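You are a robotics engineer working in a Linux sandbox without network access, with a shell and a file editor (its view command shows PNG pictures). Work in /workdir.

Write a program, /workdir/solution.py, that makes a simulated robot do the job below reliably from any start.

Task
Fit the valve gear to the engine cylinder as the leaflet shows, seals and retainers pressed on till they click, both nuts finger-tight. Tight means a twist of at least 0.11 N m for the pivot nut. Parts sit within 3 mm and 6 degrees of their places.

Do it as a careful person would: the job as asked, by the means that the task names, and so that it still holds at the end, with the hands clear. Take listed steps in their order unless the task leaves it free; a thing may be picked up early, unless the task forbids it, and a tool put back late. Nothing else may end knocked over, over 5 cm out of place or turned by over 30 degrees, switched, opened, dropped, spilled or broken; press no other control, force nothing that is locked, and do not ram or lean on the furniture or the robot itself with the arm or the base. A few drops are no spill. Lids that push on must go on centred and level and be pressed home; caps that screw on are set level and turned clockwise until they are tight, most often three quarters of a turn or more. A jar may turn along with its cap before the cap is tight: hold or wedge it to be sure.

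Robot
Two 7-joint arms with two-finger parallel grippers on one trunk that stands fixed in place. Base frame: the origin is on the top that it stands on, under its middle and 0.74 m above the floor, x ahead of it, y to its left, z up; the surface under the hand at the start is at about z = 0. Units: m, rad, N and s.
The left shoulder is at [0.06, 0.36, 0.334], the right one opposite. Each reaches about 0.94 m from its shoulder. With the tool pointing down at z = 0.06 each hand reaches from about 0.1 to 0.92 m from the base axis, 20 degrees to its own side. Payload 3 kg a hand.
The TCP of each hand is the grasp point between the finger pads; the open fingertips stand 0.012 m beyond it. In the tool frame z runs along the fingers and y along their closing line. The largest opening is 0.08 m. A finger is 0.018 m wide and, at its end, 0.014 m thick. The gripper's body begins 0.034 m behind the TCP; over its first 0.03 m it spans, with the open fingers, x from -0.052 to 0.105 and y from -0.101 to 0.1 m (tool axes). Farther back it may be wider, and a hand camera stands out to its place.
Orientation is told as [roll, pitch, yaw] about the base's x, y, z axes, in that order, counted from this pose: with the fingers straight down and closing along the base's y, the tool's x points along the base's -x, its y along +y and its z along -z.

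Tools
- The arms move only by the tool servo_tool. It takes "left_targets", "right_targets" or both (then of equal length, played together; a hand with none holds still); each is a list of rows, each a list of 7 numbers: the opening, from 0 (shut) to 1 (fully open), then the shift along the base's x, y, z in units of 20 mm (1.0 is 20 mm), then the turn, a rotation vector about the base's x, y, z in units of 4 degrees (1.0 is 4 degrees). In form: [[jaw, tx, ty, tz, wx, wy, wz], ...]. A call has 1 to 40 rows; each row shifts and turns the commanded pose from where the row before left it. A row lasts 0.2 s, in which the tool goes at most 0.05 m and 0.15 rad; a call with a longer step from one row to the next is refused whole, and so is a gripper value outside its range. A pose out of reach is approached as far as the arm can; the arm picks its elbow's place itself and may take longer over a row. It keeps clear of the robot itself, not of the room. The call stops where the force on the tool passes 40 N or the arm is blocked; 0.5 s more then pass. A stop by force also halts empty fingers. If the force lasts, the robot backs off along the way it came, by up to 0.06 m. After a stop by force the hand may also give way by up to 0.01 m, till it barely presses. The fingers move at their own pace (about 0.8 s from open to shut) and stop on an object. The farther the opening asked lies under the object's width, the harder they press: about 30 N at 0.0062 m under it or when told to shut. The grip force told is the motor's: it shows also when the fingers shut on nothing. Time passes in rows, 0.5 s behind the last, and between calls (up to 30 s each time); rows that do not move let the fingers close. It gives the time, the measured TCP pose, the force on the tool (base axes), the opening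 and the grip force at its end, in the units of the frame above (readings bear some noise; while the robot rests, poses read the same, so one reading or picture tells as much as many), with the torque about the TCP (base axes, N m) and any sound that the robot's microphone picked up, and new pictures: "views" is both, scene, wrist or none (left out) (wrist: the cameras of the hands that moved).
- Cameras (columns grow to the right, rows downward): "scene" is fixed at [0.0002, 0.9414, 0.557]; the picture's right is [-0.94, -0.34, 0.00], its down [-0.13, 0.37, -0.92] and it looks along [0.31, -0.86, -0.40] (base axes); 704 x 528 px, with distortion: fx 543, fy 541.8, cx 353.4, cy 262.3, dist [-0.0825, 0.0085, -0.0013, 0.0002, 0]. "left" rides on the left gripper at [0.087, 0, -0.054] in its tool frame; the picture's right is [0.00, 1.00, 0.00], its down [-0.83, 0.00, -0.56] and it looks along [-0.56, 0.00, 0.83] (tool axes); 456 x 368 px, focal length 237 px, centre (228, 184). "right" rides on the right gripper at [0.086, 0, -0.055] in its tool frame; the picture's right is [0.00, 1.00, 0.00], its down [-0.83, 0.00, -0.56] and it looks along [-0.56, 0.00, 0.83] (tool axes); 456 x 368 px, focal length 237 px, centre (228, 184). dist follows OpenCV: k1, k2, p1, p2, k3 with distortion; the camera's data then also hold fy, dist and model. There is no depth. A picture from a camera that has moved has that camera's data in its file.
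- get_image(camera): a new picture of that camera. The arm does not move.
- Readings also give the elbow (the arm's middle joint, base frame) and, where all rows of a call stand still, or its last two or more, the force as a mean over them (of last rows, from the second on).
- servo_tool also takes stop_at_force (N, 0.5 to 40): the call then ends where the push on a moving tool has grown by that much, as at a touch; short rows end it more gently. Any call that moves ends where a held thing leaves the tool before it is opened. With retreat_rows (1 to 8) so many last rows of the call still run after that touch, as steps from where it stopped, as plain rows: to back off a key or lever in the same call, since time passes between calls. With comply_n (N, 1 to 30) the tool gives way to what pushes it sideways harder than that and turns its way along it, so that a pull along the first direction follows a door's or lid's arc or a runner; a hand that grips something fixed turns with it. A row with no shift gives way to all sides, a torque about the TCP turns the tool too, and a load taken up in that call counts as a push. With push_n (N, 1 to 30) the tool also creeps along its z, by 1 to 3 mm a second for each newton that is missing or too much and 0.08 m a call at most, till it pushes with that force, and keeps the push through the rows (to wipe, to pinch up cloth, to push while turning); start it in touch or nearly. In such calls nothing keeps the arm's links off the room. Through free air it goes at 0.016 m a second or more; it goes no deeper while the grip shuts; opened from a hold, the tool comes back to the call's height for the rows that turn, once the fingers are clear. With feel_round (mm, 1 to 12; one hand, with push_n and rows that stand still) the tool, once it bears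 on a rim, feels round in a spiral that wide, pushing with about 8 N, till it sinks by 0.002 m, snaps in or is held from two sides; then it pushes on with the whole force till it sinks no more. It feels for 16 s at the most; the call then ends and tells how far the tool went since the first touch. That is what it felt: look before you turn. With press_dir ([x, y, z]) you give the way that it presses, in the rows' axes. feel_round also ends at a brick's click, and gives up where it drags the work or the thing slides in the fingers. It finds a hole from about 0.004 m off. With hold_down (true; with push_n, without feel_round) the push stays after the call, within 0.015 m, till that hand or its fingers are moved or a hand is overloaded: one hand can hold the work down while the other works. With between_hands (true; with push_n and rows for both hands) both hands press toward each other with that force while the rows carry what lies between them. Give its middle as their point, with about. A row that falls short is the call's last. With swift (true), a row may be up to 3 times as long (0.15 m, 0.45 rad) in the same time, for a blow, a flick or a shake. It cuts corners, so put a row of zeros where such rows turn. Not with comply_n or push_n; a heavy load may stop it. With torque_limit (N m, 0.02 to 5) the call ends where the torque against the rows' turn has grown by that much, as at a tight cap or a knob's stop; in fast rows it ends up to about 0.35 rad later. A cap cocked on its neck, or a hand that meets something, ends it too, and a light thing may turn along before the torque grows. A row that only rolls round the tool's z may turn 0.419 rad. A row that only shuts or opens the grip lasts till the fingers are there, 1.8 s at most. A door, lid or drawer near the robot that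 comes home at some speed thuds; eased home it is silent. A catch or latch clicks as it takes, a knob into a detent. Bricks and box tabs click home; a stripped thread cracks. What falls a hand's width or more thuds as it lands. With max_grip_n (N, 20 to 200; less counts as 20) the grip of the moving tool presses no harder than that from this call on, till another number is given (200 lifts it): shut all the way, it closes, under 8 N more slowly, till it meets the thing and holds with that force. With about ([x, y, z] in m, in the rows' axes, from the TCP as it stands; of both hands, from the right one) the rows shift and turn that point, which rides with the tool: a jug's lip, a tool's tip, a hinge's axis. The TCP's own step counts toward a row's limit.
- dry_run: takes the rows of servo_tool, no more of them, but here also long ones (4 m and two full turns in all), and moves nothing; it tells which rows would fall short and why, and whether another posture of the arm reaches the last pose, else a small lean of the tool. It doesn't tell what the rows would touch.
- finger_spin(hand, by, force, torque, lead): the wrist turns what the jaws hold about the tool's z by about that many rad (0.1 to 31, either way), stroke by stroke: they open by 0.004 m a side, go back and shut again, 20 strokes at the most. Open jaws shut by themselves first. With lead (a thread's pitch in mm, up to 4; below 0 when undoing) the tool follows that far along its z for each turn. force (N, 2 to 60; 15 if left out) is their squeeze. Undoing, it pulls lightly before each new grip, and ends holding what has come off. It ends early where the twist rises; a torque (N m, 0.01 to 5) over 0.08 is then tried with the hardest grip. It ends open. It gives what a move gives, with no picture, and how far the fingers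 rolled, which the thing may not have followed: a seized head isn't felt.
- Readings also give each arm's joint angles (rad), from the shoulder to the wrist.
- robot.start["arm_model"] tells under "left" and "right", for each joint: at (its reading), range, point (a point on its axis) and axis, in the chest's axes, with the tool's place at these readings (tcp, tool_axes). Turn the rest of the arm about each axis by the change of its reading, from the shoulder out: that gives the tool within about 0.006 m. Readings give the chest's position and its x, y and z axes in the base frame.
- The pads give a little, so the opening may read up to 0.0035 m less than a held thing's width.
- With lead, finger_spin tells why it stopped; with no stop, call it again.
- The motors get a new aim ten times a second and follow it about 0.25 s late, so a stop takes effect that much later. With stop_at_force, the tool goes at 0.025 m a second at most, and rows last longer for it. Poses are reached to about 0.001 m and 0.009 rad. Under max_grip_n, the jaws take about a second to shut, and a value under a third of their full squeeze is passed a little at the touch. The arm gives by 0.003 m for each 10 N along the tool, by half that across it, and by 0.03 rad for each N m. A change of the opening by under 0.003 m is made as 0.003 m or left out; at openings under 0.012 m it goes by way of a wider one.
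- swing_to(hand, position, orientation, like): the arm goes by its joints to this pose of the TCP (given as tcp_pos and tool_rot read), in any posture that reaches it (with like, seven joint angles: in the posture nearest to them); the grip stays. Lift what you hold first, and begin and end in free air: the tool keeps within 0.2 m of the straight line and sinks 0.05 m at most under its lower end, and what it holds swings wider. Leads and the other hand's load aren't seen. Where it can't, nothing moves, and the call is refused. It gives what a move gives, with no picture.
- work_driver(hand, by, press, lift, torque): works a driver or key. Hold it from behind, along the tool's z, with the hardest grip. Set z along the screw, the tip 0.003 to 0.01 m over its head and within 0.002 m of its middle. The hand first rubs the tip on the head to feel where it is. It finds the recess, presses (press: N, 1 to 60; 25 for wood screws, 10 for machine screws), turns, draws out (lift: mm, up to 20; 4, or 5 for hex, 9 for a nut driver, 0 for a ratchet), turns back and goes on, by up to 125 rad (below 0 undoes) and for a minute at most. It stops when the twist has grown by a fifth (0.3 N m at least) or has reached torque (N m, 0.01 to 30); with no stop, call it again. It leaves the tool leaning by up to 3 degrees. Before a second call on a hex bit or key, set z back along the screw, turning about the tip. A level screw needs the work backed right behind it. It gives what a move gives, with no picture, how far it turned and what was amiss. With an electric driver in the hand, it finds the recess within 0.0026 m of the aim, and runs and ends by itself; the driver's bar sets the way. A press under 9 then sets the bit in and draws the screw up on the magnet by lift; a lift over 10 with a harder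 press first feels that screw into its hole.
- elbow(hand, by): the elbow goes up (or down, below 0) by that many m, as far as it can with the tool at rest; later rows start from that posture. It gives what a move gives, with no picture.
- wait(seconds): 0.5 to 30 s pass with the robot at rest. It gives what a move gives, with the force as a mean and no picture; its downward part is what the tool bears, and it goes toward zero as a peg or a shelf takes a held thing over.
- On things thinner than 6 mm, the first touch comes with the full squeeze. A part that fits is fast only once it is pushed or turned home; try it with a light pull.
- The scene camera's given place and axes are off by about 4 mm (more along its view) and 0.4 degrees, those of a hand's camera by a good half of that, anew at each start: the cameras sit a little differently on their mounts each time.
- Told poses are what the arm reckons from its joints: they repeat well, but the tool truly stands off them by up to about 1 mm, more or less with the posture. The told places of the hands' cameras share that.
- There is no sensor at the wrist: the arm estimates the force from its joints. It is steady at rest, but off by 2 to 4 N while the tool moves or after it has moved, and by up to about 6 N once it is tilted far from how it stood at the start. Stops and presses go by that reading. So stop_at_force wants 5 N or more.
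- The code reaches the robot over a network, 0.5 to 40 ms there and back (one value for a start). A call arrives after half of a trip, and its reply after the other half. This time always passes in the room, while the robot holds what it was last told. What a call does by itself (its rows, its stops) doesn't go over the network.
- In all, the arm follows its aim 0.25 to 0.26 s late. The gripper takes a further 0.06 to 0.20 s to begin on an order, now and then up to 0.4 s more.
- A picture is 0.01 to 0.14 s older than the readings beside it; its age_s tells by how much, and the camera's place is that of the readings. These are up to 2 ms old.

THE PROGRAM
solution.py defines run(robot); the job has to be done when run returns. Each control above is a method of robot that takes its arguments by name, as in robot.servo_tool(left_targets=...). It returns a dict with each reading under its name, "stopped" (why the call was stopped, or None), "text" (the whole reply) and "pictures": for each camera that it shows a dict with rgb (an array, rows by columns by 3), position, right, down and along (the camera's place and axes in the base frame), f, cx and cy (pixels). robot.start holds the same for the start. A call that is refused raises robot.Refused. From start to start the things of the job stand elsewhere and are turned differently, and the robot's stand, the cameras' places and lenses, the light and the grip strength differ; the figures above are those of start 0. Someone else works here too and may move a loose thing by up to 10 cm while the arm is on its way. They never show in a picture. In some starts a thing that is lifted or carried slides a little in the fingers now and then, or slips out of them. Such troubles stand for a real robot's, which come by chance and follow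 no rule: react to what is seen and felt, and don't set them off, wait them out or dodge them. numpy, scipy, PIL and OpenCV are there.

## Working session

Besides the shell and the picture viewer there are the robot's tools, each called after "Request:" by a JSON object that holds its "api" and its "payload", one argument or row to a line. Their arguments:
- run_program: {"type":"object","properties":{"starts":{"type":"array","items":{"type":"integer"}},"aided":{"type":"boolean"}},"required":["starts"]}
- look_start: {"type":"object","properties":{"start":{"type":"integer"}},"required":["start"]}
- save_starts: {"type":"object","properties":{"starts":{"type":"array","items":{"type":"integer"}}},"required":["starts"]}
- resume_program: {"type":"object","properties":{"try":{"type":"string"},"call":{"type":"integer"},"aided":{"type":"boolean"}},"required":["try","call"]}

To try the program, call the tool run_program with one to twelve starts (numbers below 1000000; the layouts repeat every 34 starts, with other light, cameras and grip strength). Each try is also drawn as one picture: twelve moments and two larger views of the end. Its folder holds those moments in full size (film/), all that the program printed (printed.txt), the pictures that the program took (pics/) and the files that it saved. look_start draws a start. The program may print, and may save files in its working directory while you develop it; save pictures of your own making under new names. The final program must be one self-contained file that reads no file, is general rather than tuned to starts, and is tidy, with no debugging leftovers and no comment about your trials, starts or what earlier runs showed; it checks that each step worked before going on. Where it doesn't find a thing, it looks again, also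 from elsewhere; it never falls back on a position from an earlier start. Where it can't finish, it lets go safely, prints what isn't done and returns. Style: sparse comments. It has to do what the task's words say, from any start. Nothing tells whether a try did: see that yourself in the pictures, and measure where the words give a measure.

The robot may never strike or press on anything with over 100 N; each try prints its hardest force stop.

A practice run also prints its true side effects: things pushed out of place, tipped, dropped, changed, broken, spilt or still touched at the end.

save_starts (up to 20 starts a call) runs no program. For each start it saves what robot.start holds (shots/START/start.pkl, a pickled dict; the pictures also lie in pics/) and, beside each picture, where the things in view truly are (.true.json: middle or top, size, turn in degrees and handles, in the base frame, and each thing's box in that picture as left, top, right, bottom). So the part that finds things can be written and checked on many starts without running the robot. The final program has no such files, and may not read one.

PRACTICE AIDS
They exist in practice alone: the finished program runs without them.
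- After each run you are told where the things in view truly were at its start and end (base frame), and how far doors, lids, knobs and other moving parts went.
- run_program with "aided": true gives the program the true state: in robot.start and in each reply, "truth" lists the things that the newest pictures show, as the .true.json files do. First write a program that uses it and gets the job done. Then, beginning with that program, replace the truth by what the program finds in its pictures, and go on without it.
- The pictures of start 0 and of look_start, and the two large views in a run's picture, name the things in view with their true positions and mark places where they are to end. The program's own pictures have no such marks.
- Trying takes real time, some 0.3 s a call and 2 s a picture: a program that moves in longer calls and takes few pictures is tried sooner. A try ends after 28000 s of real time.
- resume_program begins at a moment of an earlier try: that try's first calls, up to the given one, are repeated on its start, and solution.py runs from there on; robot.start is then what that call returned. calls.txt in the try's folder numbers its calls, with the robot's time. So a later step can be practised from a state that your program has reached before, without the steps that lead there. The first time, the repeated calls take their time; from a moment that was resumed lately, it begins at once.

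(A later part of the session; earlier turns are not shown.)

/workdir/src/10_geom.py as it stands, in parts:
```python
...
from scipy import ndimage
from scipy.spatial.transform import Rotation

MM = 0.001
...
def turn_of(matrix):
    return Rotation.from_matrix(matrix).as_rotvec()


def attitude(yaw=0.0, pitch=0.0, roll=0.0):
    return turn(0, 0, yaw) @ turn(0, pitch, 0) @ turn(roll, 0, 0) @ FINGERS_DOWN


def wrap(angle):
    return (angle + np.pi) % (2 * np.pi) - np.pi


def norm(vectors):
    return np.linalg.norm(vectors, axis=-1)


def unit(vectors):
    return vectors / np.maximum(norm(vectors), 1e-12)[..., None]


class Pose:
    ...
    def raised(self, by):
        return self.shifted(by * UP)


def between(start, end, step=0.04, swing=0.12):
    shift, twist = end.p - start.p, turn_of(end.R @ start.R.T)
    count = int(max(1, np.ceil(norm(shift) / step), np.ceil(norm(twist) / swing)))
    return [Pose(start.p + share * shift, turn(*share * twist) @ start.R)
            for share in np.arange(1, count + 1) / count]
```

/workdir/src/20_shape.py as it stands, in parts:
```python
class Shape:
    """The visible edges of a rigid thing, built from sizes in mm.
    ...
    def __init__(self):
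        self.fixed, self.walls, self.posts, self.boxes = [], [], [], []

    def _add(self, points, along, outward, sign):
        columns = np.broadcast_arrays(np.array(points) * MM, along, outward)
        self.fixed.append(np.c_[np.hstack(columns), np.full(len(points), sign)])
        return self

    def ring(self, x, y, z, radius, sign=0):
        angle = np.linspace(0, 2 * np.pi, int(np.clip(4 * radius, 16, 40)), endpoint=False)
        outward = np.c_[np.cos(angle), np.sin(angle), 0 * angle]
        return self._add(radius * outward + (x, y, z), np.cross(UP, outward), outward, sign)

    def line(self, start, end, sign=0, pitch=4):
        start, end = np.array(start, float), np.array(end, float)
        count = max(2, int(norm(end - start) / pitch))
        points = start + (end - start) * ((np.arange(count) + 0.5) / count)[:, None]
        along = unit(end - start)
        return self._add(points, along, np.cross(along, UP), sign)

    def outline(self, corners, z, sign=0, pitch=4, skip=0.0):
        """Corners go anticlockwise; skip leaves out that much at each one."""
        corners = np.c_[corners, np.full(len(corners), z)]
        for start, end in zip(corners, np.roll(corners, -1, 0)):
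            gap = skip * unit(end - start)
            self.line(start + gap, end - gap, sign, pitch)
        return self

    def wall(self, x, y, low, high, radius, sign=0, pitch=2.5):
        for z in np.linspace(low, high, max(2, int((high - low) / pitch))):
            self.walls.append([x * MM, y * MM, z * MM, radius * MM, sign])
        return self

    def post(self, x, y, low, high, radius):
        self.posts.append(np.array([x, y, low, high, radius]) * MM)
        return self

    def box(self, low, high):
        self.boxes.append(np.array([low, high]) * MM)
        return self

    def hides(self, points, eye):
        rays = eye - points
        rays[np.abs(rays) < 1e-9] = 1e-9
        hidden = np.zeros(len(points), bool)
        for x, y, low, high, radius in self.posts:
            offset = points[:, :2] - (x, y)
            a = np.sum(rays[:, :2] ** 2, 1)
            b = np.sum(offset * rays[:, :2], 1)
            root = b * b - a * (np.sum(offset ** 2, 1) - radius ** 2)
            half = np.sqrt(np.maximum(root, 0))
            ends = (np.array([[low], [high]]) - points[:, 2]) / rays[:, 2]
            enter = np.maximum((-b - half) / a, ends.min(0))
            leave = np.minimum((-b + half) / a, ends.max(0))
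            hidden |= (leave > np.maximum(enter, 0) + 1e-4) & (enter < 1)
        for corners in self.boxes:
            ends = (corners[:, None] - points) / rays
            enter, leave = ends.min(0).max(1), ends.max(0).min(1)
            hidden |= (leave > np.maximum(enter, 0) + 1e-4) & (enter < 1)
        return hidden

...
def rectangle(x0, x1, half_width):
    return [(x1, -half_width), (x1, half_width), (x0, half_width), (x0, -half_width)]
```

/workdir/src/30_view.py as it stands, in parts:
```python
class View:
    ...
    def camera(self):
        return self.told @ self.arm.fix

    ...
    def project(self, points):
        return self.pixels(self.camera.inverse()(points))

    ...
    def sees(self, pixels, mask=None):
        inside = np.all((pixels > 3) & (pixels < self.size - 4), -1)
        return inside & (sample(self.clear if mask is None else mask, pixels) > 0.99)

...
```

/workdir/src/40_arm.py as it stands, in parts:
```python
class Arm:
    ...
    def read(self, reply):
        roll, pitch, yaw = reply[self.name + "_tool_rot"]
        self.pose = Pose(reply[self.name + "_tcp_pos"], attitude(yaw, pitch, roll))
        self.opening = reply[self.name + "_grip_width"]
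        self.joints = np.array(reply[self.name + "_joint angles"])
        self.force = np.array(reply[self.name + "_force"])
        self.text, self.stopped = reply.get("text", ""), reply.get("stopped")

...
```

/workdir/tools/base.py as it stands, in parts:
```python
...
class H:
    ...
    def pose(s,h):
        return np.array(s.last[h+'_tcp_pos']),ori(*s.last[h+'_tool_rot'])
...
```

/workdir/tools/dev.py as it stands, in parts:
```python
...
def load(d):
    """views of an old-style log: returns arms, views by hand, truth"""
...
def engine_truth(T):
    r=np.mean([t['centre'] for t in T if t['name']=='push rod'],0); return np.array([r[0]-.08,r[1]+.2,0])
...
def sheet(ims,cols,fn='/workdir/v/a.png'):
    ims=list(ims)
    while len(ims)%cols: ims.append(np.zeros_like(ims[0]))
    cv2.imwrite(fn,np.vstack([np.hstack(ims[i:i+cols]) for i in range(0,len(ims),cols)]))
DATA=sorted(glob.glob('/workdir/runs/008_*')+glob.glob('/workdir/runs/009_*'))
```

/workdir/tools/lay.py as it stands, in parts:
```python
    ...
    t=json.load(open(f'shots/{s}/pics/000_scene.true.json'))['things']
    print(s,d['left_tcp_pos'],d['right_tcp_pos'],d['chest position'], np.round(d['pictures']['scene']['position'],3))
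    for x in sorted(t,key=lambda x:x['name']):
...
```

View /workdir/v/a.png

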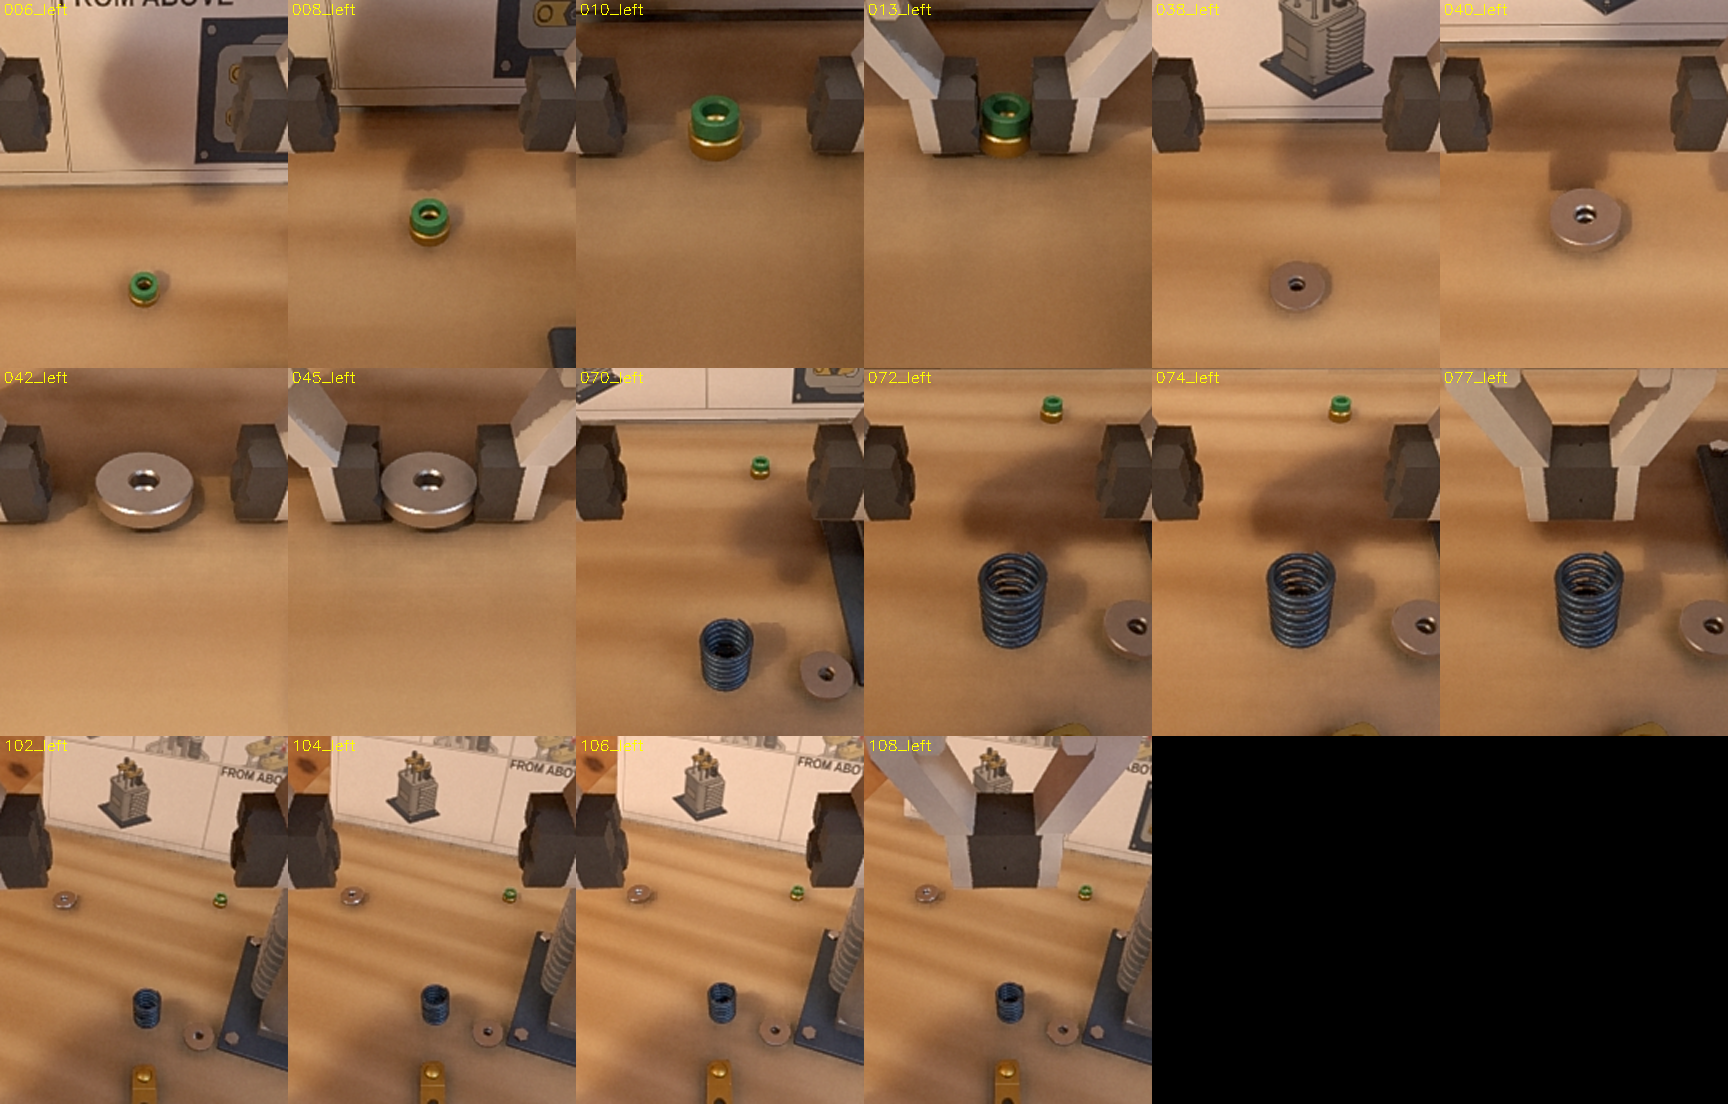

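```bash
cd /workdir && cat > src/35_body.py <<'E'


def balls(points, radius):
    points = np.reshape(points, (-1, 3))
    return np.c_[points, np.broadcast_to(radius, len(points))]


def chain(start, end, radius, pitch):
    return balls(np.linspace(start, end, int(norm(np.subtract(end, start)) / pitch) + 2), radius)


def crate(low, high, pitch=8):
    """Balls over the sides and the top of a box that is given in mm."""
    low, high = np.array(low) * MM, np.array(high) * MM
    ticks = [np.linspace(a, b, int((b - a) / MM / pitch) + 2) for a, b in zip(low, high)]
    points = np.stack(np.meshgrid(*ticks), -1).reshape(-1, 3)
    return balls(points[np.any(points == high, 1) | np.any(points[:, :2] == low[:2], 1)], MM)


def moved(solid, pose):
    return np.c_[pose(solid[:, :3]), solid[:, 3]]


def hand_boxes(opening):
    finger = np.array([[(-9, 0, -7), (9, 14, 12)], [(-10, 7, -16), (10, 21, -5)],
                       [(-11, 10, -26), (11, 27, -16)], [(-11, 4, -45), (11, 27, -26)]]) * MM
    finger += (0, opening / 2, 0)
    body = np.array([[(-19, -103, -45), (19, 103, -34)], [(-26, -103, -70), (26, 103, -45)],
                     [(-33, -103, -126), (33, 103, -70)], [(-52, -19, -87), (0, 19, -47)],
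                     [(76, -22, -88), (111, 22, -52)], [(0, -10, -106), (80, 10, -68)],
                     [(-45, -45, -175), (45, 45, -115)], [(0, 0, -162), (72, 72, -123)]]) * MM
    boxes = np.r_[finger, finger * (1, -1, 1), body]
    return boxes.mean(1), np.ptp(boxes, axis=1) / 2


def hand_gap(tool, opening, solid):
    """The least distance from a hand to the balls."""
    local = tool.inverse()(solid[:, :3])
    near = norm(local - (0, 0, -0.07)) < 0.18 + solid[:, 3]
    if not near.any():
        return 0.04
    middles, halves = hand_boxes(opening)
    beyond = np.abs(local[near, None] - middles) - halves
    gaps = norm(np.maximum(beyond, 0)) + np.minimum(beyond.max(-1), 0)
    return min(0.04, np.min(gaps - solid[near, 3:]))


def hand_depth(axes, opening):
    """How far the fingers, and how far the rest of the hand, reach down below the TCP."""
    middles, halves = hand_boxes(opening)
    depths = halves @ np.abs(axes[2]) - middles @ axes[2]
    return depths[:8].max(), depths[8:].max()


class Body:
    """The kinematics of one arm."""

    def __init__(self, start, name, tool):
        model = start["arm_model"][name]
        chest = Pose(start["chest position"], np.transpose(start["chest axes"]))
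        self.at, self.tool = np.array(model["at"]), tool
        self.low, self.high = np.transpose(model["range"])
        self.points, self.axes = chest(model["point"]), np.array(model["axis"]) @ chest.R.T
        self.crosses = np.array([np.cross(np.eye(3), axis) for axis in unit(self.axes)])
        self.shoulder = self.points[1]
        foot = self.shoulder * (1, 1, 0)
        self.stand = np.r_[chain(foot, self.shoulder, 0.078, 0.025), balls(self.shoulder, 0.115),
                           moved(crate((-150, -97, 0), (45, 97, 25), 14), Pose(foot)),
                           moved(crate((-140, -75, 0), (0, 75, 130), 14), Pose(foot))]

    def forward(self, joints):
        """The tool's pose, with a point on each joint's axis and that axis."""
        angles = (joints - self.at)[:, None, None]
        turns = np.eye(3) + np.sin(angles) * self.crosses \
            + (1 - np.cos(angles)) * (self.crosses @ self.crosses)
        shift, axes, points, lines = np.zeros(3), np.eye(3), [], []
        for point, line, rotation in zip(self.points, self.axes, turns):
            points.append(shift + axes @ point)
            lines.append(axes @ line)
            axes = axes @ rotation
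            shift = points[-1] - axes @ point
        return Pose(shift, axes) @ self.tool, np.array(points), np.array(lines)

    def slack(self, joints):
        return np.minimum(joints - self.low, self.high - joints)

    def solve(self, goal, joints, ease=0.0, rounds=12):
        """Joint angles for the pose, or None; ease draws them away from their ends."""
        for count in range(rounds):
            tool, points, lines = self.forward(joints)
            error = np.r_[goal.p - tool.p, 0.3 * turn_of(goal.R @ tool.R.T)]
            easing = ease if count < rounds - 8 else 0.0
            if not easing and norm(error) < 0.001:
                return joints
            slopes = np.c_[np.cross(lines, tool.p - points), 0.3 * lines].T
            inverse = slopes.T @ np.linalg.inv(slopes @ slopes.T + 2e-4 * np.eye(6))
            wish = easing * (np.maximum(self.low + 0.5 - joints, 0) * 3
                             - np.maximum(joints - self.high + 0.5, 0) * 3
                             - joints * (0, 0, 0.5, 0, 0.5, 0, 0))
            change = wish + inverse @ (error - slopes @ wish)
            change *= min(1, 0.5 / max(np.abs(change).max(), 1e-9))
            joints = np.clip(joints + change, self.low + 0.02, self.high - 0.02)
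        return None

    def postures(self, goal):
        offset = goal.p - self.shoulder
        bearing = np.arctan2(offset[1], offset[0])
        for swivel in (0, 0.9, -0.9):
            joints = np.array([-bearing, -0.2, swivel, 2.2, 0, 1.2, -0.8])
            tool, _, lines = self.forward(joints)
            joints[6] += wrap((goal.yaw - tool.yaw) * np.sign(lines[6, 2]))
            joints = self.solve(goal, np.clip(joints, self.low, self.high), 0.3, 24)
            if joints is not None:
                yield joints

    def links(self, joints):
        """Balls round the wrist, the forearm and the upper arm."""
        tool, points, lines = self.forward(joints)
        elbow, wrist, head = points[3], points[4], tool((0, 0, -0.21))
        middle = (elbow + wrist) / 2
        return np.r_[chain(head, wrist, 0.055, 0.03), chain(wrist, elbow, 0.06, 0.04),
                     chain(wrist - 0.06 * lines[5], wrist + 0.06 * lines[5], 0.053, 0.04),
                     chain(wrist - 0.07 * lines[5], middle, 0.05, 0.05),
                     chain(wrist + 0.07 * lines[5], middle, 0.05, 0.05),
                     chain(elbow - 0.05 * lines[3], elbow + 0.05 * lines[3], 0.07, 0.05),
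                     chain(points[2], self.shoulder, 0.07, 0.05)]

    def solid(self, joints):
        tool = self.forward(joints)[0]
        hand = np.r_[chain((0, -0.075, -0.08), (0, 0.075, -0.08), 0.06, 0.035),
                     balls([(0.09, 0, -0.07), (0, -0.04, -0.01), (0, 0.04, -0.01)], 0.035),
                     balls((0.01, 0.01, -0.15), 0.075)]
        return np.r_[self.stand, self.links(joints), moved(hand, tool)]

    def links_gap(self, joints, solid):
        links = self.links(joints)
        solid = solid[solid[:, 2] + solid[:, 3] > np.min(links[:, 2] - links[:, 3]) - 0.03]
        gaps = cdist(links[:, :3], solid[:, :3]) - links[:, 3:] - solid[:, 3]
        return gaps.min(initial=0.03)
E
sed -i 's/^from scipy.spatial.transform import Rotation/from scipy.spatial.distance import cdist\n&/' src/10_geom.py
cat > /tmp/t.py <<'E'
exec(open('/workdir/tools/dev.py').read())
import time
st=pickle.load(open('/workdir/shots/0/start.pkl','rb'))
def body(st,h):
    r,p,y=st[h+'_tool_rot']; return Body(st,h,Pose(st[h+'_tcp_pos'],attitude(y,p,r)))
B={h:body(st,h) for h in('left','right')}
e=[]
for n,k,o in pickle.load(open('/workdir/runs/009_start0/log.pkl','rb')):
    for h in B:
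        if h+'_tcp_pos' in o: e.append(norm(B[h].forward(np.array(o[h+'_joint angles']))[0].p-o[h+'_tcp_pos']))
print(np.max(e),np.mean(e))
for h in B:
  print(h)
  for x in (.07,.12,.17,.22,.27,.315,.37,.5,.6):
    s=''
    for y in np.arange(.8,-.46,-.05):
        t=time.time(); ok=[]
        for z in(.014,.15,.3):
            ok.append(any(B[h].slack(q).min()>.04 for q in B[h].postures(Pose((x,y,z),attitude(0)))))
        s+=' '+str(ok[0]+2*ok[1]+4*ok[2])
    print('%.2f'%x,s,round(time.time()-t,3))
E
python3 /tmp/t.py
```

```text
0.001119688607719541 0.0005315321256123142
left
0.07  7 7 7 5 4 0 0 0 0 0 0 0 0 0 4 5 7 7 7 7 7 7 7 7 7 0 0.034
0.12  7 7 7 5 4 0 0 0 0 0 0 0 0 1 4 7 7 7 7 7 7 7 7 7 7 0 0.033
0.17  7 7 7 5 4 0 0 0 0 0 0 0 0 4 4 7 7 7 7 7 7 7 7 7 7 0 0.035
0.22  7 7 7 7 5 4 0 0 0 0 0 0 0 4 5 7 7 7 7 7 7 7 7 7 7 0 0.033
0.27  7 7 7 7 7 5 4 0 0 0 0 4 4 5 7 7 7 7 7 7 7 7 7 7 3 0 0.033
0.32  7 7 7 7 7 7 5 4 4 4 4 4 5 7 7 7 7 7 7 7 7 7 7 7 2 0 0.034
0.37  7 7 7 7 7 7 7 7 7 5 7 7 7 7 7 7 7 7 7 7 7 7 7 7 0 0 0.034
0.50  7 7 7 7 7 7 7 7 7 7 7 7 7 7 7 7 7 7 7 7 7 7 3 0 0 0 0.035
0.60  7 7 7 7 7 7 7 7 7 7 7 7 7 7 7 7 7 7 7 7 7 0 0 0 0 0 0.035
right
0.07  0 0 0 0 0 0 0 0 7 7 7 7 7 7 7 7 7 7 5 1 0 0 0 0 0 0 0.036
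0.12  0 0 0 0 0 0 0 0 7 7 7 7 7 7 7 7 7 7 5 5 0 0 0 0 0 0 0.038
0.17  0 0 0 0 0 0 0 0 7 7 7 7 7 7 7 7 7 7 5 5 4 1 0 0 0 0 0.038
0.22  0 0 0 0 0 0 0 0 7 7 7 7 7 7 7 7 7 7 7 5 5 1 1 0 0 1 0.037
0.27  0 0 0 0 0 0 0 0 3 7 7 7 7 7 7 7 7 7 7 7 5 5 0 1 0 4 0.031
0.32  0 0 0 0 0 0 0 0 2 7 7 7 7 7 7 7 7 7 7 7 5 4 4 4 4 4 0.03
0.37  0 0 0 0 0 0 0 0 0 7 7 7 7 7 7 7 7 7 7 7 7 7 7 5 7 7 0.009
0.50  0 0 0 0 0 0 0 0 0 0 3 7 7 7 7 7 7 7 7 7 7 7 7 7 7 7 0.009
0.60  0 0 0 0 0 0 0 0 0 0 0 0 7 7 7 7 7 7 7 7 7 7 7 7 7 7 0.008
```

```bash
cd /workdir && cat > /tmp/t.py <<'E'
exec(open('/workdir/tools/dev.py').read())
st=pickle.load(open('/workdir/shots/0/start.pkl','rb'))
def body(st,h):
    r,p,y=st[h+'_tool_rot']; return Body(st,h,Pose(st[h+'_tcp_pos'],attitude(y,p,r)))
B={h:body(st,h) for h in('left','right')}
rng=np.random.default_rng(0)
for h in B:
 for p in((.366,.359,.125),(.366,.401,.125),(.34,.359,.17),(.34,.401,.17),(.315,.359,.143),(.315,.401,.143),(.315,.401,.29),(.315,.301,.143),(.265,.101,.143)):
    S=[]
    for i in range(150):
        q=B[h].solve(Pose(p,attitude(0)),rng.uniform(B[h].low,B[h].high),.3,40)
        if q is not None: S.append(q)
    S.sort(key=lambda q:-B[h].slack(q).min()); out=[]
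    for q in S:
        if all(norm(q-o)>1 for o in out): out.append(q)
    print(h,p,len(S))
    for q in out[:3]: print('    ',q,'slack %.2f'%B[h].slack(q).min(),'elbow',B[h].forward(q)[1][3],'wrist',B[h].forward(q)[1][4])
E
python3 /tmp/t.py
```

```text
left (0.366, 0.359, 0.125) 47
     [ 1.99  1.07 -1.64  2.89  1.37  1.1  -0.87] slack 0.14 elbow [0.02 0.08 0.49] wrist [0.31 0.29 0.33]
     [-2.    0.98  1.66  2.9  -1.33  1.02  0.86] slack 0.14 elbow [0.03 0.63 0.52] wrist [0.31 0.43 0.33]
     [ 1.13 -0.87 -1.45  2.91 -1.27  0.92  0.83] slack 0.13 elbow [0.03 0.61 0.55] wrist [0.31 0.42 0.33]
left (0.366, 0.401, 0.125) 65
     [ 1.84  1.19 -1.61  2.88  1.43  1.21 -1.03] slack 0.15 elbow [0.06 0.06 0.45] wrist [0.32 0.33 0.33]
     [ 1.03 -1.14 -1.52  2.88 -1.4   1.17  0.75] slack 0.15 elbow [-0.01  0.65  0.47] wrist [0.3  0.46 0.33]
     [-2.12  0.99  1.65  2.89 -1.33  1.03  0.73] slack 0.15 elbow [-0.01  0.62  0.51] wrist [0.3  0.46 0.33]
left (0.34, 0.359, 0.17) 29
     [ 2.14  1.26 -1.84  2.97  1.25  1.31 -0.83] slack 0.07 elbow [-0.03  0.07  0.45] wrist [0.28 0.29 0.38]
     [-2.14  1.26  1.84  2.97 -1.25  1.31  0.83] slack 0.07 elbow [-0.03  0.65  0.45] wrist [0.28 0.42 0.38]
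left (0.34, 0.401, 0.17) 27
     [ 0.91 -1.42 -1.35  2.95 -1.33  1.46  0.72] slack 0.08 elbow [-0.07  0.65  0.4 ] wrist [0.27 0.46 0.38]
     [ 1.98  1.26 -1.83  2.96  1.26  1.31 -0.98] slack 0.08 elbow [0.02 0.06 0.45] wrist [0.29 0.33 0.38]
     [-2.27  1.26  1.83  2.96 -1.26  1.31  0.69] slack 0.08 elbow [-0.07  0.64  0.45] wrist [0.27 0.46 0.38]
left (0.315, 0.359, 0.143) 7
     [ 1.46  0.2  -1.59  2.66 -2.73 -0.53 -3.63] slack 0.02 elbow [0.15 0.31 0.64] wrist [0.39 0.4  0.35]
     [-1.68 -0.2   1.55  2.66 -2.73 -0.53 -3.63] slack 0.02 elbow [0.15 0.31 0.64] wrist [0.39 0.4  0.35]
left (0.315, 0.401, 0.143) 0
left (0.315, 0.401, 0.29) 59
     [-2.34  1.41  2.29  2.89 -0.84  1.58  0.61] slack 0.15 elbow [-0.11  0.62  0.44] wrist [0.24 0.45 0.5 ]
     [ 2.04  1.39 -2.3   2.89  0.82  1.56 -0.91] slack 0.15 elbow [-0.02  0.06  0.45] wrist [0.26 0.33 0.5 ]
     [-0.59 -1.04  0.44  2.95  0.4   1.22 -0.5 ] slack 0.09 elbow [-0.12  0.2   0.56] wrist [0.24 0.36 0.5 ]
left (0.315, 0.301, 0.143) 1
     [ 1.63  0.26 -1.57  2.65 -2.62 -0.55 -3.53] slack 0.02 elbow [0.14 0.27 0.64] wrist [0.4  0.33 0.35]
left (0.265, 0.101, 0.143) 60
     [-0.32 -1.19  1.48  2.82  1.36  1.24  0.02] slack 0.22 elbow [-0.19  0.19  0.46] wrist [0.18 0.1  0.35]
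     [-1.11  0.75  1.77  2.85 -1.1   0.85  1.65] slack 0.19 elbow [0.22 0.51 0.58] wrist [0.27 0.19 0.35]
     [-0.04 -0.45  1.13  2.89  0.78  0.6   0.37] slack 0.14 elbow [-0.04  0.28  0.63] wrist [0.18 0.13 0.35]
right (0.366, 0.359, 0.125) 62
     [1.17 1.02 0.   1.01 0.   1.11 1.17] slack 0.71 elbow [ 0.18 -0.07  0.43] wrist [0.33 0.28 0.33]
     [-2.5  -1.38 -1.92  0.94 -1.21  1.41  1.52] slack 0.34 elbow [ 0.27 -0.11  0.37] wrist [0.36 0.27 0.33]
     [-1.44 -1.4   1.88  0.94  1.25  1.43  0.81] slack 0.33 elbow [ 0.1  -0.04  0.36] wrist [0.31 0.3  0.33]
right (0.366, 0.401, 0.125) 0
right (0.34, 0.359, 0.17) 67
     [1.2  0.91 0.   1.09 0.   1.14 1.2 ] slack 0.82 elbow [ 0.17 -0.08  0.46] wrist [0.31 0.28 0.38]
     [-1.35 -1.36  1.8   1.02  1.27  1.49  0.81] slack 0.37 elbow [ 0.07 -0.04  0.38] wrist [0.28 0.3  0.38]
     [-2.53 -1.33 -1.84  1.02 -1.23  1.47  1.59] slack 0.34 elbow [ 0.27 -0.11  0.39] wrist [0.34 0.27 0.38]
right (0.34, 0.401, 0.17) 0
right (0.315, 0.359, 0.143) 58
     [ 1.23  0.9   0.    1.18 -0.    1.06  1.23] slack 0.82 elbow [ 0.16 -0.08  0.46] wrist [0.29 0.28 0.35]
     [ 1.74  1.12 -0.89  1.13  0.84  1.24  0.9 ] slack 0.60 elbow [ 0.07 -0.05  0.42] wrist [0.26 0.29 0.35]
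     [-1.28 -1.36  1.84  1.1   1.26  1.43  0.81] slack 0.37 elbow [ 0.05 -0.04  0.38] wrist [0.25 0.3  0.35]
right (0.315, 0.401, 0.143) 67
     [ 1.25  1.17  0.    0.69 -0.    1.28  1.25] slack 0.56 elbow [ 0.16 -0.05  0.38] wrist [0.29 0.32 0.35]
     [-1.55 -1.43  1.93  0.62  1.2   1.49  1.02] slack 0.30 elbow [ 0.13 -0.04  0.35] wrist [0.27 0.33 0.35]
     [ 1.61  1.44 -1.27  0.63  1.25  1.5   1.01] slack 0.29 elbow [ 0.13 -0.04  0.35] wrist [0.27 0.33 0.35]
right (0.315, 0.401, 0.29) 0
right (0.315, 0.301, 0.143) 64
     [ 1.31  0.71 -0.13  1.53  0.11  0.91  1.14] slack 0.93 elbow [ 0.14 -0.1   0.52] wrist [0.28 0.22 0.35]
     [-1.1  -1.3   1.81  1.45  1.26  1.37  0.66] slack 0.43 elbow [-0.01 -0.05  0.4 ] wrist [0.25 0.25 0.35]
     [-2.67 -1.05 -2.11  1.47 -0.94  1.17  1.66] slack 0.19 elbow [ 0.29 -0.16  0.46] wrist [0.32 0.21 0.35]
right (0.265, 0.101, 0.143) 61
     [-0.62 -0.9   1.76  2.29  1.12  1.02  0.42] slack 0.75 elbow [-0.1  -0.14  0.52] wrist [0.19 0.07 0.35]
     [ 2.12  0.33 -0.94  2.36  0.46  0.63  0.82] slack 0.67 elbow [ 0.04 -0.2   0.62] wrist [0.21 0.04 0.35]
     [ 0.66  0.21  0.48  2.38 -0.18  0.58  1.28] slack 0.66 elbow [ 0.15 -0.25  0.63] wrist [0.24 0.02 0.35]
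```

```bash
cd /workdir && python3 - <<'E'
import re
p='src/35_body.py'; s=open(p).read()
a=s.index('    def postures'); b=s.index('    def links(')
s=s[:a]+'''    def postures(self, goal):
        """Postures for the pose: with the elbow up, then with it swung out to either side."""
        offset = goal.p - self.shoulder
        out = np.sign(self.shoulder[1])
        for seed in ((0, -0.2, 0, 2.2, 0, 1.2, 0),
                     (1.1 * out, -1.1, -1.45 * out, 2.85, -1.3 * out, 1.1, 0),
                     (-1.1 * out, -1.1, 1.45 * out, 2.85, 1.3 * out, 1.1, 0)):
            joints = np.array(seed)
            joints[0] -= np.arctan2(offset[1], offset[0])
            tool, _, lines = self.forward(joints)
            middle = (self.low[6] + self.high[6]) / 2
            joints[6] = middle + wrap((goal.yaw - tool.yaw) * np.sign(lines[6, 2]) - middle)
            joints = self.solve(goal, np.clip(joints, self.low, self.high), 0.2, 22)
            if joints is not None:
                yield joints

    def route(self, poses, solid):
        """A posture at the first pose from which the arm gets through them all, and its strain."""
        best = None, np.inf
        for joints in self.postures(poses[-1]):
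            slack = 0.3
            for pose in poses[::-1]:
                joints = self.solve(pose, joints)
                if joints is None or self.links_gap(joints, solid) < 0.005:
                    break
                slack = min(slack, self.slack(joints).min())
            else:
                strain = (0.3 - slack) / 0.3 + 0.2 * abs(joints[2])
                if slack > 0.04 and strain < best[1]:
                    best = joints, strain
            if best[1] < 0.3:
                break
        return best

'''+s[b:]
open(p,'w').write(s)
E
cat > /tmp/t.py <<'E'
exec(open('/workdir/tools/dev.py').read())
st=pickle.load(open('/workdir/shots/0/start.pkl','rb'))
def body(st,h):
    r,p,y=st[h+'_tool_rot']; return Body(st,h,Pose(st[h+'_tcp_pos'],attitude(y,p,r)))
B={h:body(st,h) for h in('left','right')}
for E in((.34,.38),(.34,.28),(.34,.18),(.29,.08)):
 for h in B:
  print(E,h)
  for n,x,z,top in(('seal',.026,.125,.28),('nut',0,.17,.28),('rod',-.025,.143,.31)):
   for y in(-.021,.021):
    s=''
    for pitch in(0,.25,.5,-.3):
      for yaw in (0,np.pi):
        G=Pose((E[0]+x,E[1]+y,z),attitude(yaw,pitch))
        q,c=B[h].route(between(G.raised(top-z),G,.05),balls((9,9,9),0)); s+=' %5.2f'%c
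      s+=' |'
    print('  %5s'%n,s)
E
time python3 /tmp/t.py
```

```text
(0.34, 0.38) left
   seal   0.90  0.90 |  0.39   inf |  0.00   inf |   inf  0.27 |
   seal   0.87  0.87 |  0.37   inf |  0.00   inf |   inf  0.25 |
    nut    inf   inf |  0.59   inf |  0.02   inf |   inf  0.47 |
    nut    inf   inf |  0.57   inf |  0.00   inf |   inf  0.46 |
    rod    inf   inf |  0.92   inf |  0.32   inf |   inf  0.78 |
    rod    inf   inf |  0.87   inf |  0.30   inf |   inf  0.76 |
(0.34, 0.38) right
   seal   0.36  1.09 |   inf   inf |   inf   inf |  0.36   inf |
   seal    inf   inf |   inf   inf |   inf   inf |  0.67   inf |
    nut   0.34  1.04 |  0.36   inf |   inf   inf |  0.34  0.59 |
    nut    inf   inf |   inf   inf |   inf   inf |  0.46   inf |
    rod   0.34   inf |  0.36   inf |   inf   inf |  0.33  0.73 |
    rod    inf   inf |   inf   inf |   inf   inf |  0.49   inf |
(0.34, 0.28) left
   seal   0.74  0.74 |  0.25   inf |  0.01   inf |   inf  0.14 |
   seal   0.84  0.84 |  0.34   inf |  0.00   inf |   inf  0.23 |
    nut   0.97  0.97 |  0.45   inf |  0.01   inf |   inf  0.34 |
    nut    inf   inf |  0.54   inf |  0.01   inf |   inf  0.43 |
    rod    inf   inf |  0.73   inf |  0.19   inf |   inf  0.63 |
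    rod    inf   inf |  0.84   inf |  0.28   inf |   inf  0.73 |
(0.34, 0.28) right
   seal   0.34  0.39 |  0.34   inf |  0.36   inf |  0.34  0.35 |
   seal   0.35  0.82 |  0.34   inf |  0.37   inf |  0.35  0.34 |
    nut   0.33  0.50 |  0.32   inf |  0.35   inf |  0.33  0.32 |
    nut   0.34  0.82 |  0.32   inf |  0.35   inf |  0.34  0.32 |
    rod   0.32   inf |  0.33   inf |  0.32   inf |  0.32  0.40 |
    rod   0.33   inf |  0.34   inf |  0.36   inf |  0.33  0.58 |
(0.34, 0.18) left
   seal   0.30  0.30 |  0.01  0.56 |  0.01  0.76 |  0.60  0.01 |
   seal   0.51  0.51 |  0.04  0.79 |  0.01  1.11 |  0.84  0.01 |
    nut   0.51  0.51 |  0.03  0.79 |  0.01  0.96 |  0.82  0.01 |
    nut   0.74  0.74 |  0.24   inf |  0.01   inf |   inf  0.13 |
    rod   0.72  0.72 |  0.29  0.95 |  0.02   inf |   inf  0.19 |
    rod   0.95  0.95 |  0.51   inf |  0.01   inf |   inf  0.41 |
(0.34, 0.18) right
   seal   0.32  0.34 |  0.14  0.30 |  0.03   inf |  0.32  0.12 |
   seal   0.32  0.32 |  0.33  0.76 |  0.10   inf |  0.33  0.39 |
    nut   0.31  0.31 |  0.31  0.29 |  0.14   inf |  0.31  0.37 |
    nut   0.31  0.31 |  0.32  0.92 |  0.33   inf |  0.32  0.34 |
    rod   0.30  0.28 |  0.30   inf |  0.31   inf |  0.30  0.30 |
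    rod   0.31  0.84 |  0.30   inf |  0.32   inf |  0.31  0.30 |
(0.29, 0.08) left
   seal   0.03  0.03 |  0.01  0.30 |  0.01  0.33 |  0.33  0.01 |
   seal   0.31  0.32 |  0.01  0.52 |  0.01  0.67 |  0.56  0.01 |
    nut   0.16  0.16 |  0.01  0.38 |  0.02  0.45 |  0.42  0.01 |
    nut   0.49  0.49 |  0.09  0.71 |  0.02  0.81 |  0.74  0.02 |
    rod   0.33  0.33 |  0.01  0.48 |  0.02  0.54 |  0.51  0.02 |
    rod   0.67  0.67 |  0.31  0.81 |  0.02  0.91 |  0.86  0.23 |
(0.29, 0.08) right
   seal   0.29  0.28 |  0.29  0.65 |  0.01   inf |  0.29  0.17 |
   seal   0.30  0.29 |  0.30   inf |  0.14   inf |  0.30  0.34 |
    nut   0.28  0.28 |  0.30  0.76 |  0.30   inf |  0.29  0.30 |
    nut   0.29  0.28 |  0.29   inf |  0.30   inf |  0.30  0.29 |
    rod   0.27  0.56 |  0.27   inf |  0.30   inf |  0.27  0.27 |
    rod   0.28   inf |  0.29   inf |  0.29   inf |  0.28  0.27 |
real	0m5.117s
user	0m5.244s
sys	0m0.043s
```

```bash
cd /workdir && python3 - <<'E'
import pickle,numpy as np
np.set_printoptions(precision=3,suppress=True,linewidth=170)
m=pickle.load(open('shots/0/start.pkl','rb'))['arm_model']['right']
print(np.array(m['range']).T,np.array(m['axis']).T)
p='src/35_body.py'; s=open(p).read()
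a=s.index("        offset = goal.p - self.shoulder"); b=s.index('            tool, _, lines = self.forward(joints)\n            middle')
s=s[:a]+'''        offset = goal.p - self.shoulder
        for seed in ((0, -0.2, 0, 2.2, 0, 1.2, 0), (1.1, -1.1, -1.45, 2.85, -1.3, 1.1, 0),
                     (-1.1, -1.1, 1.45, 2.85, 1.3, 1.1, 0)):
            joints = np.array(seed)
            joints[0] += np.arctan2(offset[1], offset[0]) * np.sign(self.axes[0, 2])
'''+s[b:]
a=s.index("            wish = easing"); b=s.index("            change = wish")
s=s[:a]+'''            wish = easing * ((0.3 / (joints - self.low + 0.1)) ** 2
                             - (0.3 / (self.high - joints + 0.1)) ** 2
                             - joints * (0, 0, 0.1, 0, 0.1, 0, 0))
'''+s[b:]
s=s.replace("            change = wish + inverse @ (error - slopes @ wish)\n","            change = inverse @ error + np.linalg.svd(slopes)[2][6] * np.clip(np.linalg.svd(slopes)[2][6] @ wish, -0.15, 0.15)\n")
s=s.replace("self.high), 0.2, 22)","self.high), 0.7, 20)")
open(p,'w').write(s)
E
time python3 /tmp/t.py
```

```text
[[-2.862 -1.728 -2.862  0.105 -2.862 -0.576 -3.648]
 [ 2.862  1.728  2.862  3.037  2.862  3.124  2.077]] [[ 0.    -0.573  0.198 -0.616  0.729 -0.62  -0.   ]
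 [ 0.     0.82   0.138  0.788  0.576  0.785  0.   ]
 [ 1.     0.     0.971  0.013 -0.371  0.    -1.   ]]
(0.34, 0.38) left
   seal   0.82  0.82 |  0.39   inf |  0.00  0.93 |   inf  0.30 |
   seal   0.80  0.79 |  0.37   inf |  0.00  0.77 |   inf  0.28 |
    nut   1.02  1.02 |  0.59   inf |  0.02   inf |   inf  0.51 |
    nut   0.99  0.99 |  0.57   inf |  0.00   inf |   inf  0.48 |
    rod    inf   inf |  0.82   inf |  0.32   inf |   inf  0.73 |
    rod    inf   inf |  0.80   inf |  0.30   inf |   inf  0.70 |
(0.34, 0.38) right
   seal   0.01  0.01 |   inf  0.00 |   inf  0.02 |  0.03   inf |
   seal    inf   inf |   inf   inf |   inf  0.02 |  0.03   inf |
    nut   0.01  0.01 |  0.01  0.00 |   inf  0.01 |  0.03  0.03 |
    nut    inf   inf |   inf  0.01 |   inf  0.02 |  0.03   inf |
    rod   0.01  0.01 |  0.01  0.00 |   inf  0.01 |  0.04  0.03 |
    rod    inf   inf |   inf  0.01 |   inf  0.02 |  0.03   inf |
(0.34, 0.28) left
   seal   0.68  0.68 |  0.24   inf |  0.01   inf |   inf  0.14 |
   seal   0.77  0.77 |  0.34   inf |  0.00   inf |   inf  0.24 |
    nut   0.88  0.88 |  0.44   inf |  0.00   inf |   inf  0.35 |
    nut   0.97  0.97 |  0.54   inf |  0.00   inf |   inf  0.45 |
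    rod    inf   inf |  0.68   inf |  0.18   inf |   inf  0.64 |
    rod    inf   inf |  0.77   inf |  0.27   inf |   inf  0.71 |
(0.34, 0.28) right
   seal   0.01  0.01 |  0.01  0.00 |  0.02  0.01 |  0.04  0.02 |
   seal   0.01  0.01 |  0.01  0.00 |  0.02  0.01 |  0.04  0.03 |
    nut   0.01  0.02 |  0.01  0.00 |  0.01  0.00 |  0.03  0.02 |
    nut   0.01  0.01 |  0.01  0.00 |  0.02  0.01 |  0.03  0.02 |
    rod   0.01  0.02 |  0.01  0.01 |  0.01  0.00 |  0.04  0.02 |
    rod   0.01  0.01 |  0.01  0.00 |  0.02  0.01 |  0.04  0.03 |
(0.34, 0.18) left
   seal   0.28  0.28 |  0.00  0.56 |  0.01  0.76 |  0.60  0.01 |
   seal   0.47  0.48 |  0.04  0.78 |  0.01  1.12 |  0.84  0.01 |
    nut   0.49  0.50 |  0.02  0.76 |  0.01  0.96 |  0.81  0.01 |
    nut   0.68  0.69 |  0.23  0.98 |  0.01   inf |   inf  0.14 |
    rod   0.65  0.66 |  0.28  0.92 |  0.01   inf |  0.98  0.19 |
    rod   0.85  0.85 |  0.48   inf |  0.01   inf |   inf  0.41 |
(0.34, 0.18) right
   seal   0.00  0.02 |  0.00  0.01 |  0.01  0.00 |  0.04  0.02 |
   seal   0.01  0.02 |  0.01  0.01 |  0.01  0.00 |  0.04  0.02 |
    nut   0.00  0.02 |  0.00  0.01 |  0.01  0.01 |  0.02  0.02 |
    nut   0.00  0.02 |  0.00  0.01 |  0.01  0.00 |  0.03  0.02 |
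    rod   0.00  0.02 |  0.00  0.01 |  0.01  0.01 |  0.03  0.02 |
    rod   0.01  0.02 |  0.01  0.01 |  0.01  0.01 |  0.04  0.02 |
(0.29, 0.08) left
   seal   0.04  0.03 |  0.00  0.21 |  0.01  0.33 |  0.30  0.00 |
   seal   0.29  0.30 |  0.00  0.52 |  0.01  0.67 |  0.58  0.01 |
    nut   0.18  0.17 |  0.00  0.39 |  0.01  0.45 |  0.42  0.01 |
    nut   0.47  0.50 |  0.08  0.68 |  0.01  0.81 |  0.75  0.01 |
    rod   0.29  0.33 |  0.00  0.48 |  0.01  0.54 |  0.52  0.01 |
    rod   0.60  0.62 |  0.30  0.79 |  0.01  0.91 |  0.87  0.22 |
(0.29, 0.08) right
   seal   0.00  0.02 |  0.00  0.02 |  0.00  0.03 |  0.02  0.01 |
   seal   0.00  0.02 |  0.00  0.02 |  0.00  0.02 |  0.03  0.02 |
    nut   0.01  0.01 |  0.00  0.03 |  0.00  0.04 |  0.02  0.01 |
    nut   0.01  0.02 |  0.00  0.02 |  0.00  0.03 |  0.00  0.01 |
    rod   0.01  0.02 |  0.00  0.03 |  0.01  0.04 |  0.01  0.01 |
    rod   0.00  0.02 |  0.00  0.02 |  0.00  0.03 |  0.02  0.01 |
real	0m3.699s
user	0m3.858s
sys	0m0.044s
```

```bash
cd /workdir && python3 - <<'E'
p='src/20_shape.py'; s=open(p).read()
s=s.replace("self.fixed, self.walls, self.posts, self.boxes = [], [], [], []","self.fixed, self.walls, self.posts, self.prisms = [], [], [], []")
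a=s.index("    def box(self"); b=s.index("    def hides")
s=s[:a]+'''    def prism(self, corners, low, high):
        corners = np.c_[corners, np.full(len(corners), low)] * MM
        normals = np.r_[unit(np.cross(np.roll(corners, -1, 0) - corners, UP)), [UP, -UP]]
        levels = np.r_[np.sum(normals[:-2] * corners, 1), high * MM, -low * MM]
        self.prisms.append((normals, levels - 0.3 * MM))
        return self

'''+s[b:]
a=s.index("        for corners in self.boxes"); b=s.index("        return hidden")
s=s[:a]+'''        for normals, levels in self.prisms:
            slopes = rays @ normals.T + 1e-12
            ends = (levels - points @ normals.T) / slopes
            enter = np.where(slopes < 0, ends, -np.inf).max(1)
            leave = np.where(slopes > 0, ends, np.inf).min(1)
            hidden |= (leave > np.maximum(enter, 0) + 1e-4) & (enter < 1)
'''+s[b:]
s=s.replace("self.posts.append(np.array([x, y, low, high, radius]) * MM)","self.posts.append(np.array([x, y, low + 0.3, high - 0.3, radius - 0.3]) * MM)")
s=s.replace("        return self._add(points, along, np.cross(along, UP), sign)","        outward = np.cross(along, UP) if abs(along[2]) < 0.9 else unit(start * (1, 1, 0))\n        return self._add(points, along, outward, sign)")
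open(p,'w').write(s)
E
cat > src/25_models.py <<'E'
def block(x, y, z):
    return np.array(list(itertools.product(x, y, z))) * MM


# One finger from its pad outward, in the tool's frame.
FINGER = [block((-9, 9), (-0.5, 14), (-7, 12)),
          np.r_[block((-9, 9), (7, 15), (-5,)), block((-11, 11), (14, 27), (-26,))],
          block((-11, 11), (4, 27), (-45, -26))]

# The engine's frame stands on the bench under its middle, with x toward the valves (mm).
HOLE, STUD, VALVE, SIDES, DECK = -25, 0, 26, (-21, 21), 105.6


def engine_shape():
    shape = Shape().outline(rectangle(-65, 65, 70), 4.6, 1, 6, 3)
    shape.prism(rectangle(-48, 48, 49), 11, 100).prism(rectangle(-20, 57, 57), 20, 95)
    for y in SIDES:
        shape.ring(HOLE, y, 103.3, 3.44, 1).ring(HOLE, y, DECK, 5.45)
        shape.ring(STUD, y, DECK, 5.4, 1).wall(STUD, y, 108, 148, 5.4, 1)
        shape.wall(STUD, y, 153, 165, 3.92, 1).ring(STUD, y, 165.8, 3.92, 1)
        shape.ring(VALVE, y, DECK, 7.73).ring(VALVE, y, 110.2, 7.73)
        shape.wall(VALVE, y, 113, 148, 3.24).ring(VALVE, y, 149.4, 3.24)
        shape.post(STUD, y, 100, 150.1, 5.4).post(STUD, y, 100, 165.8, 3.92)
        shape.post(VALVE, y, 100, 110.2, 7.73).post(VALVE, y, 100, 149.4, 3.24)
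    return shape


ENGINE = engine_shape()
E
cat > /tmp/t.py <<'E'
exec(open('/workdir/tools/dev.py').read())
ims=[]
for d in DATA[:9]:
    arms,V,T=load(d)
    for name in('rocker arm','pivot nut'):
        best=None
        for v in V['left']+V['right']:
            for t in T:
                if t['name']!=name: continue
                c=np.array(t['centre']); px=v.project(c); loc=v.camera.inverse()(c)
                if loc[2]>0 and np.all(px>45) and np.all(px<v.size-45) and v.sees(px[None])[0] and not ENGINE.hides((c-engine_truth(T))[None],v.camera.p-engine_truth(T))[0]:
                    if best is None or loc[2]<best[0]: best=(loc[2],v,px)
        if best:
            x,y=best[2].astype(int); im=best[1].rgb[y-40:y+40,x-40:x+40,::-1]; ims.append(cv2.resize((255*(im/255)**.75).astype(np.uint8),None,fx=3.5,fy=3.5,interpolation=cv2.INTER_CUBIC))
sheet(ims,6)
E
python3 /tmp/t.py
```

```text
(no output)
```

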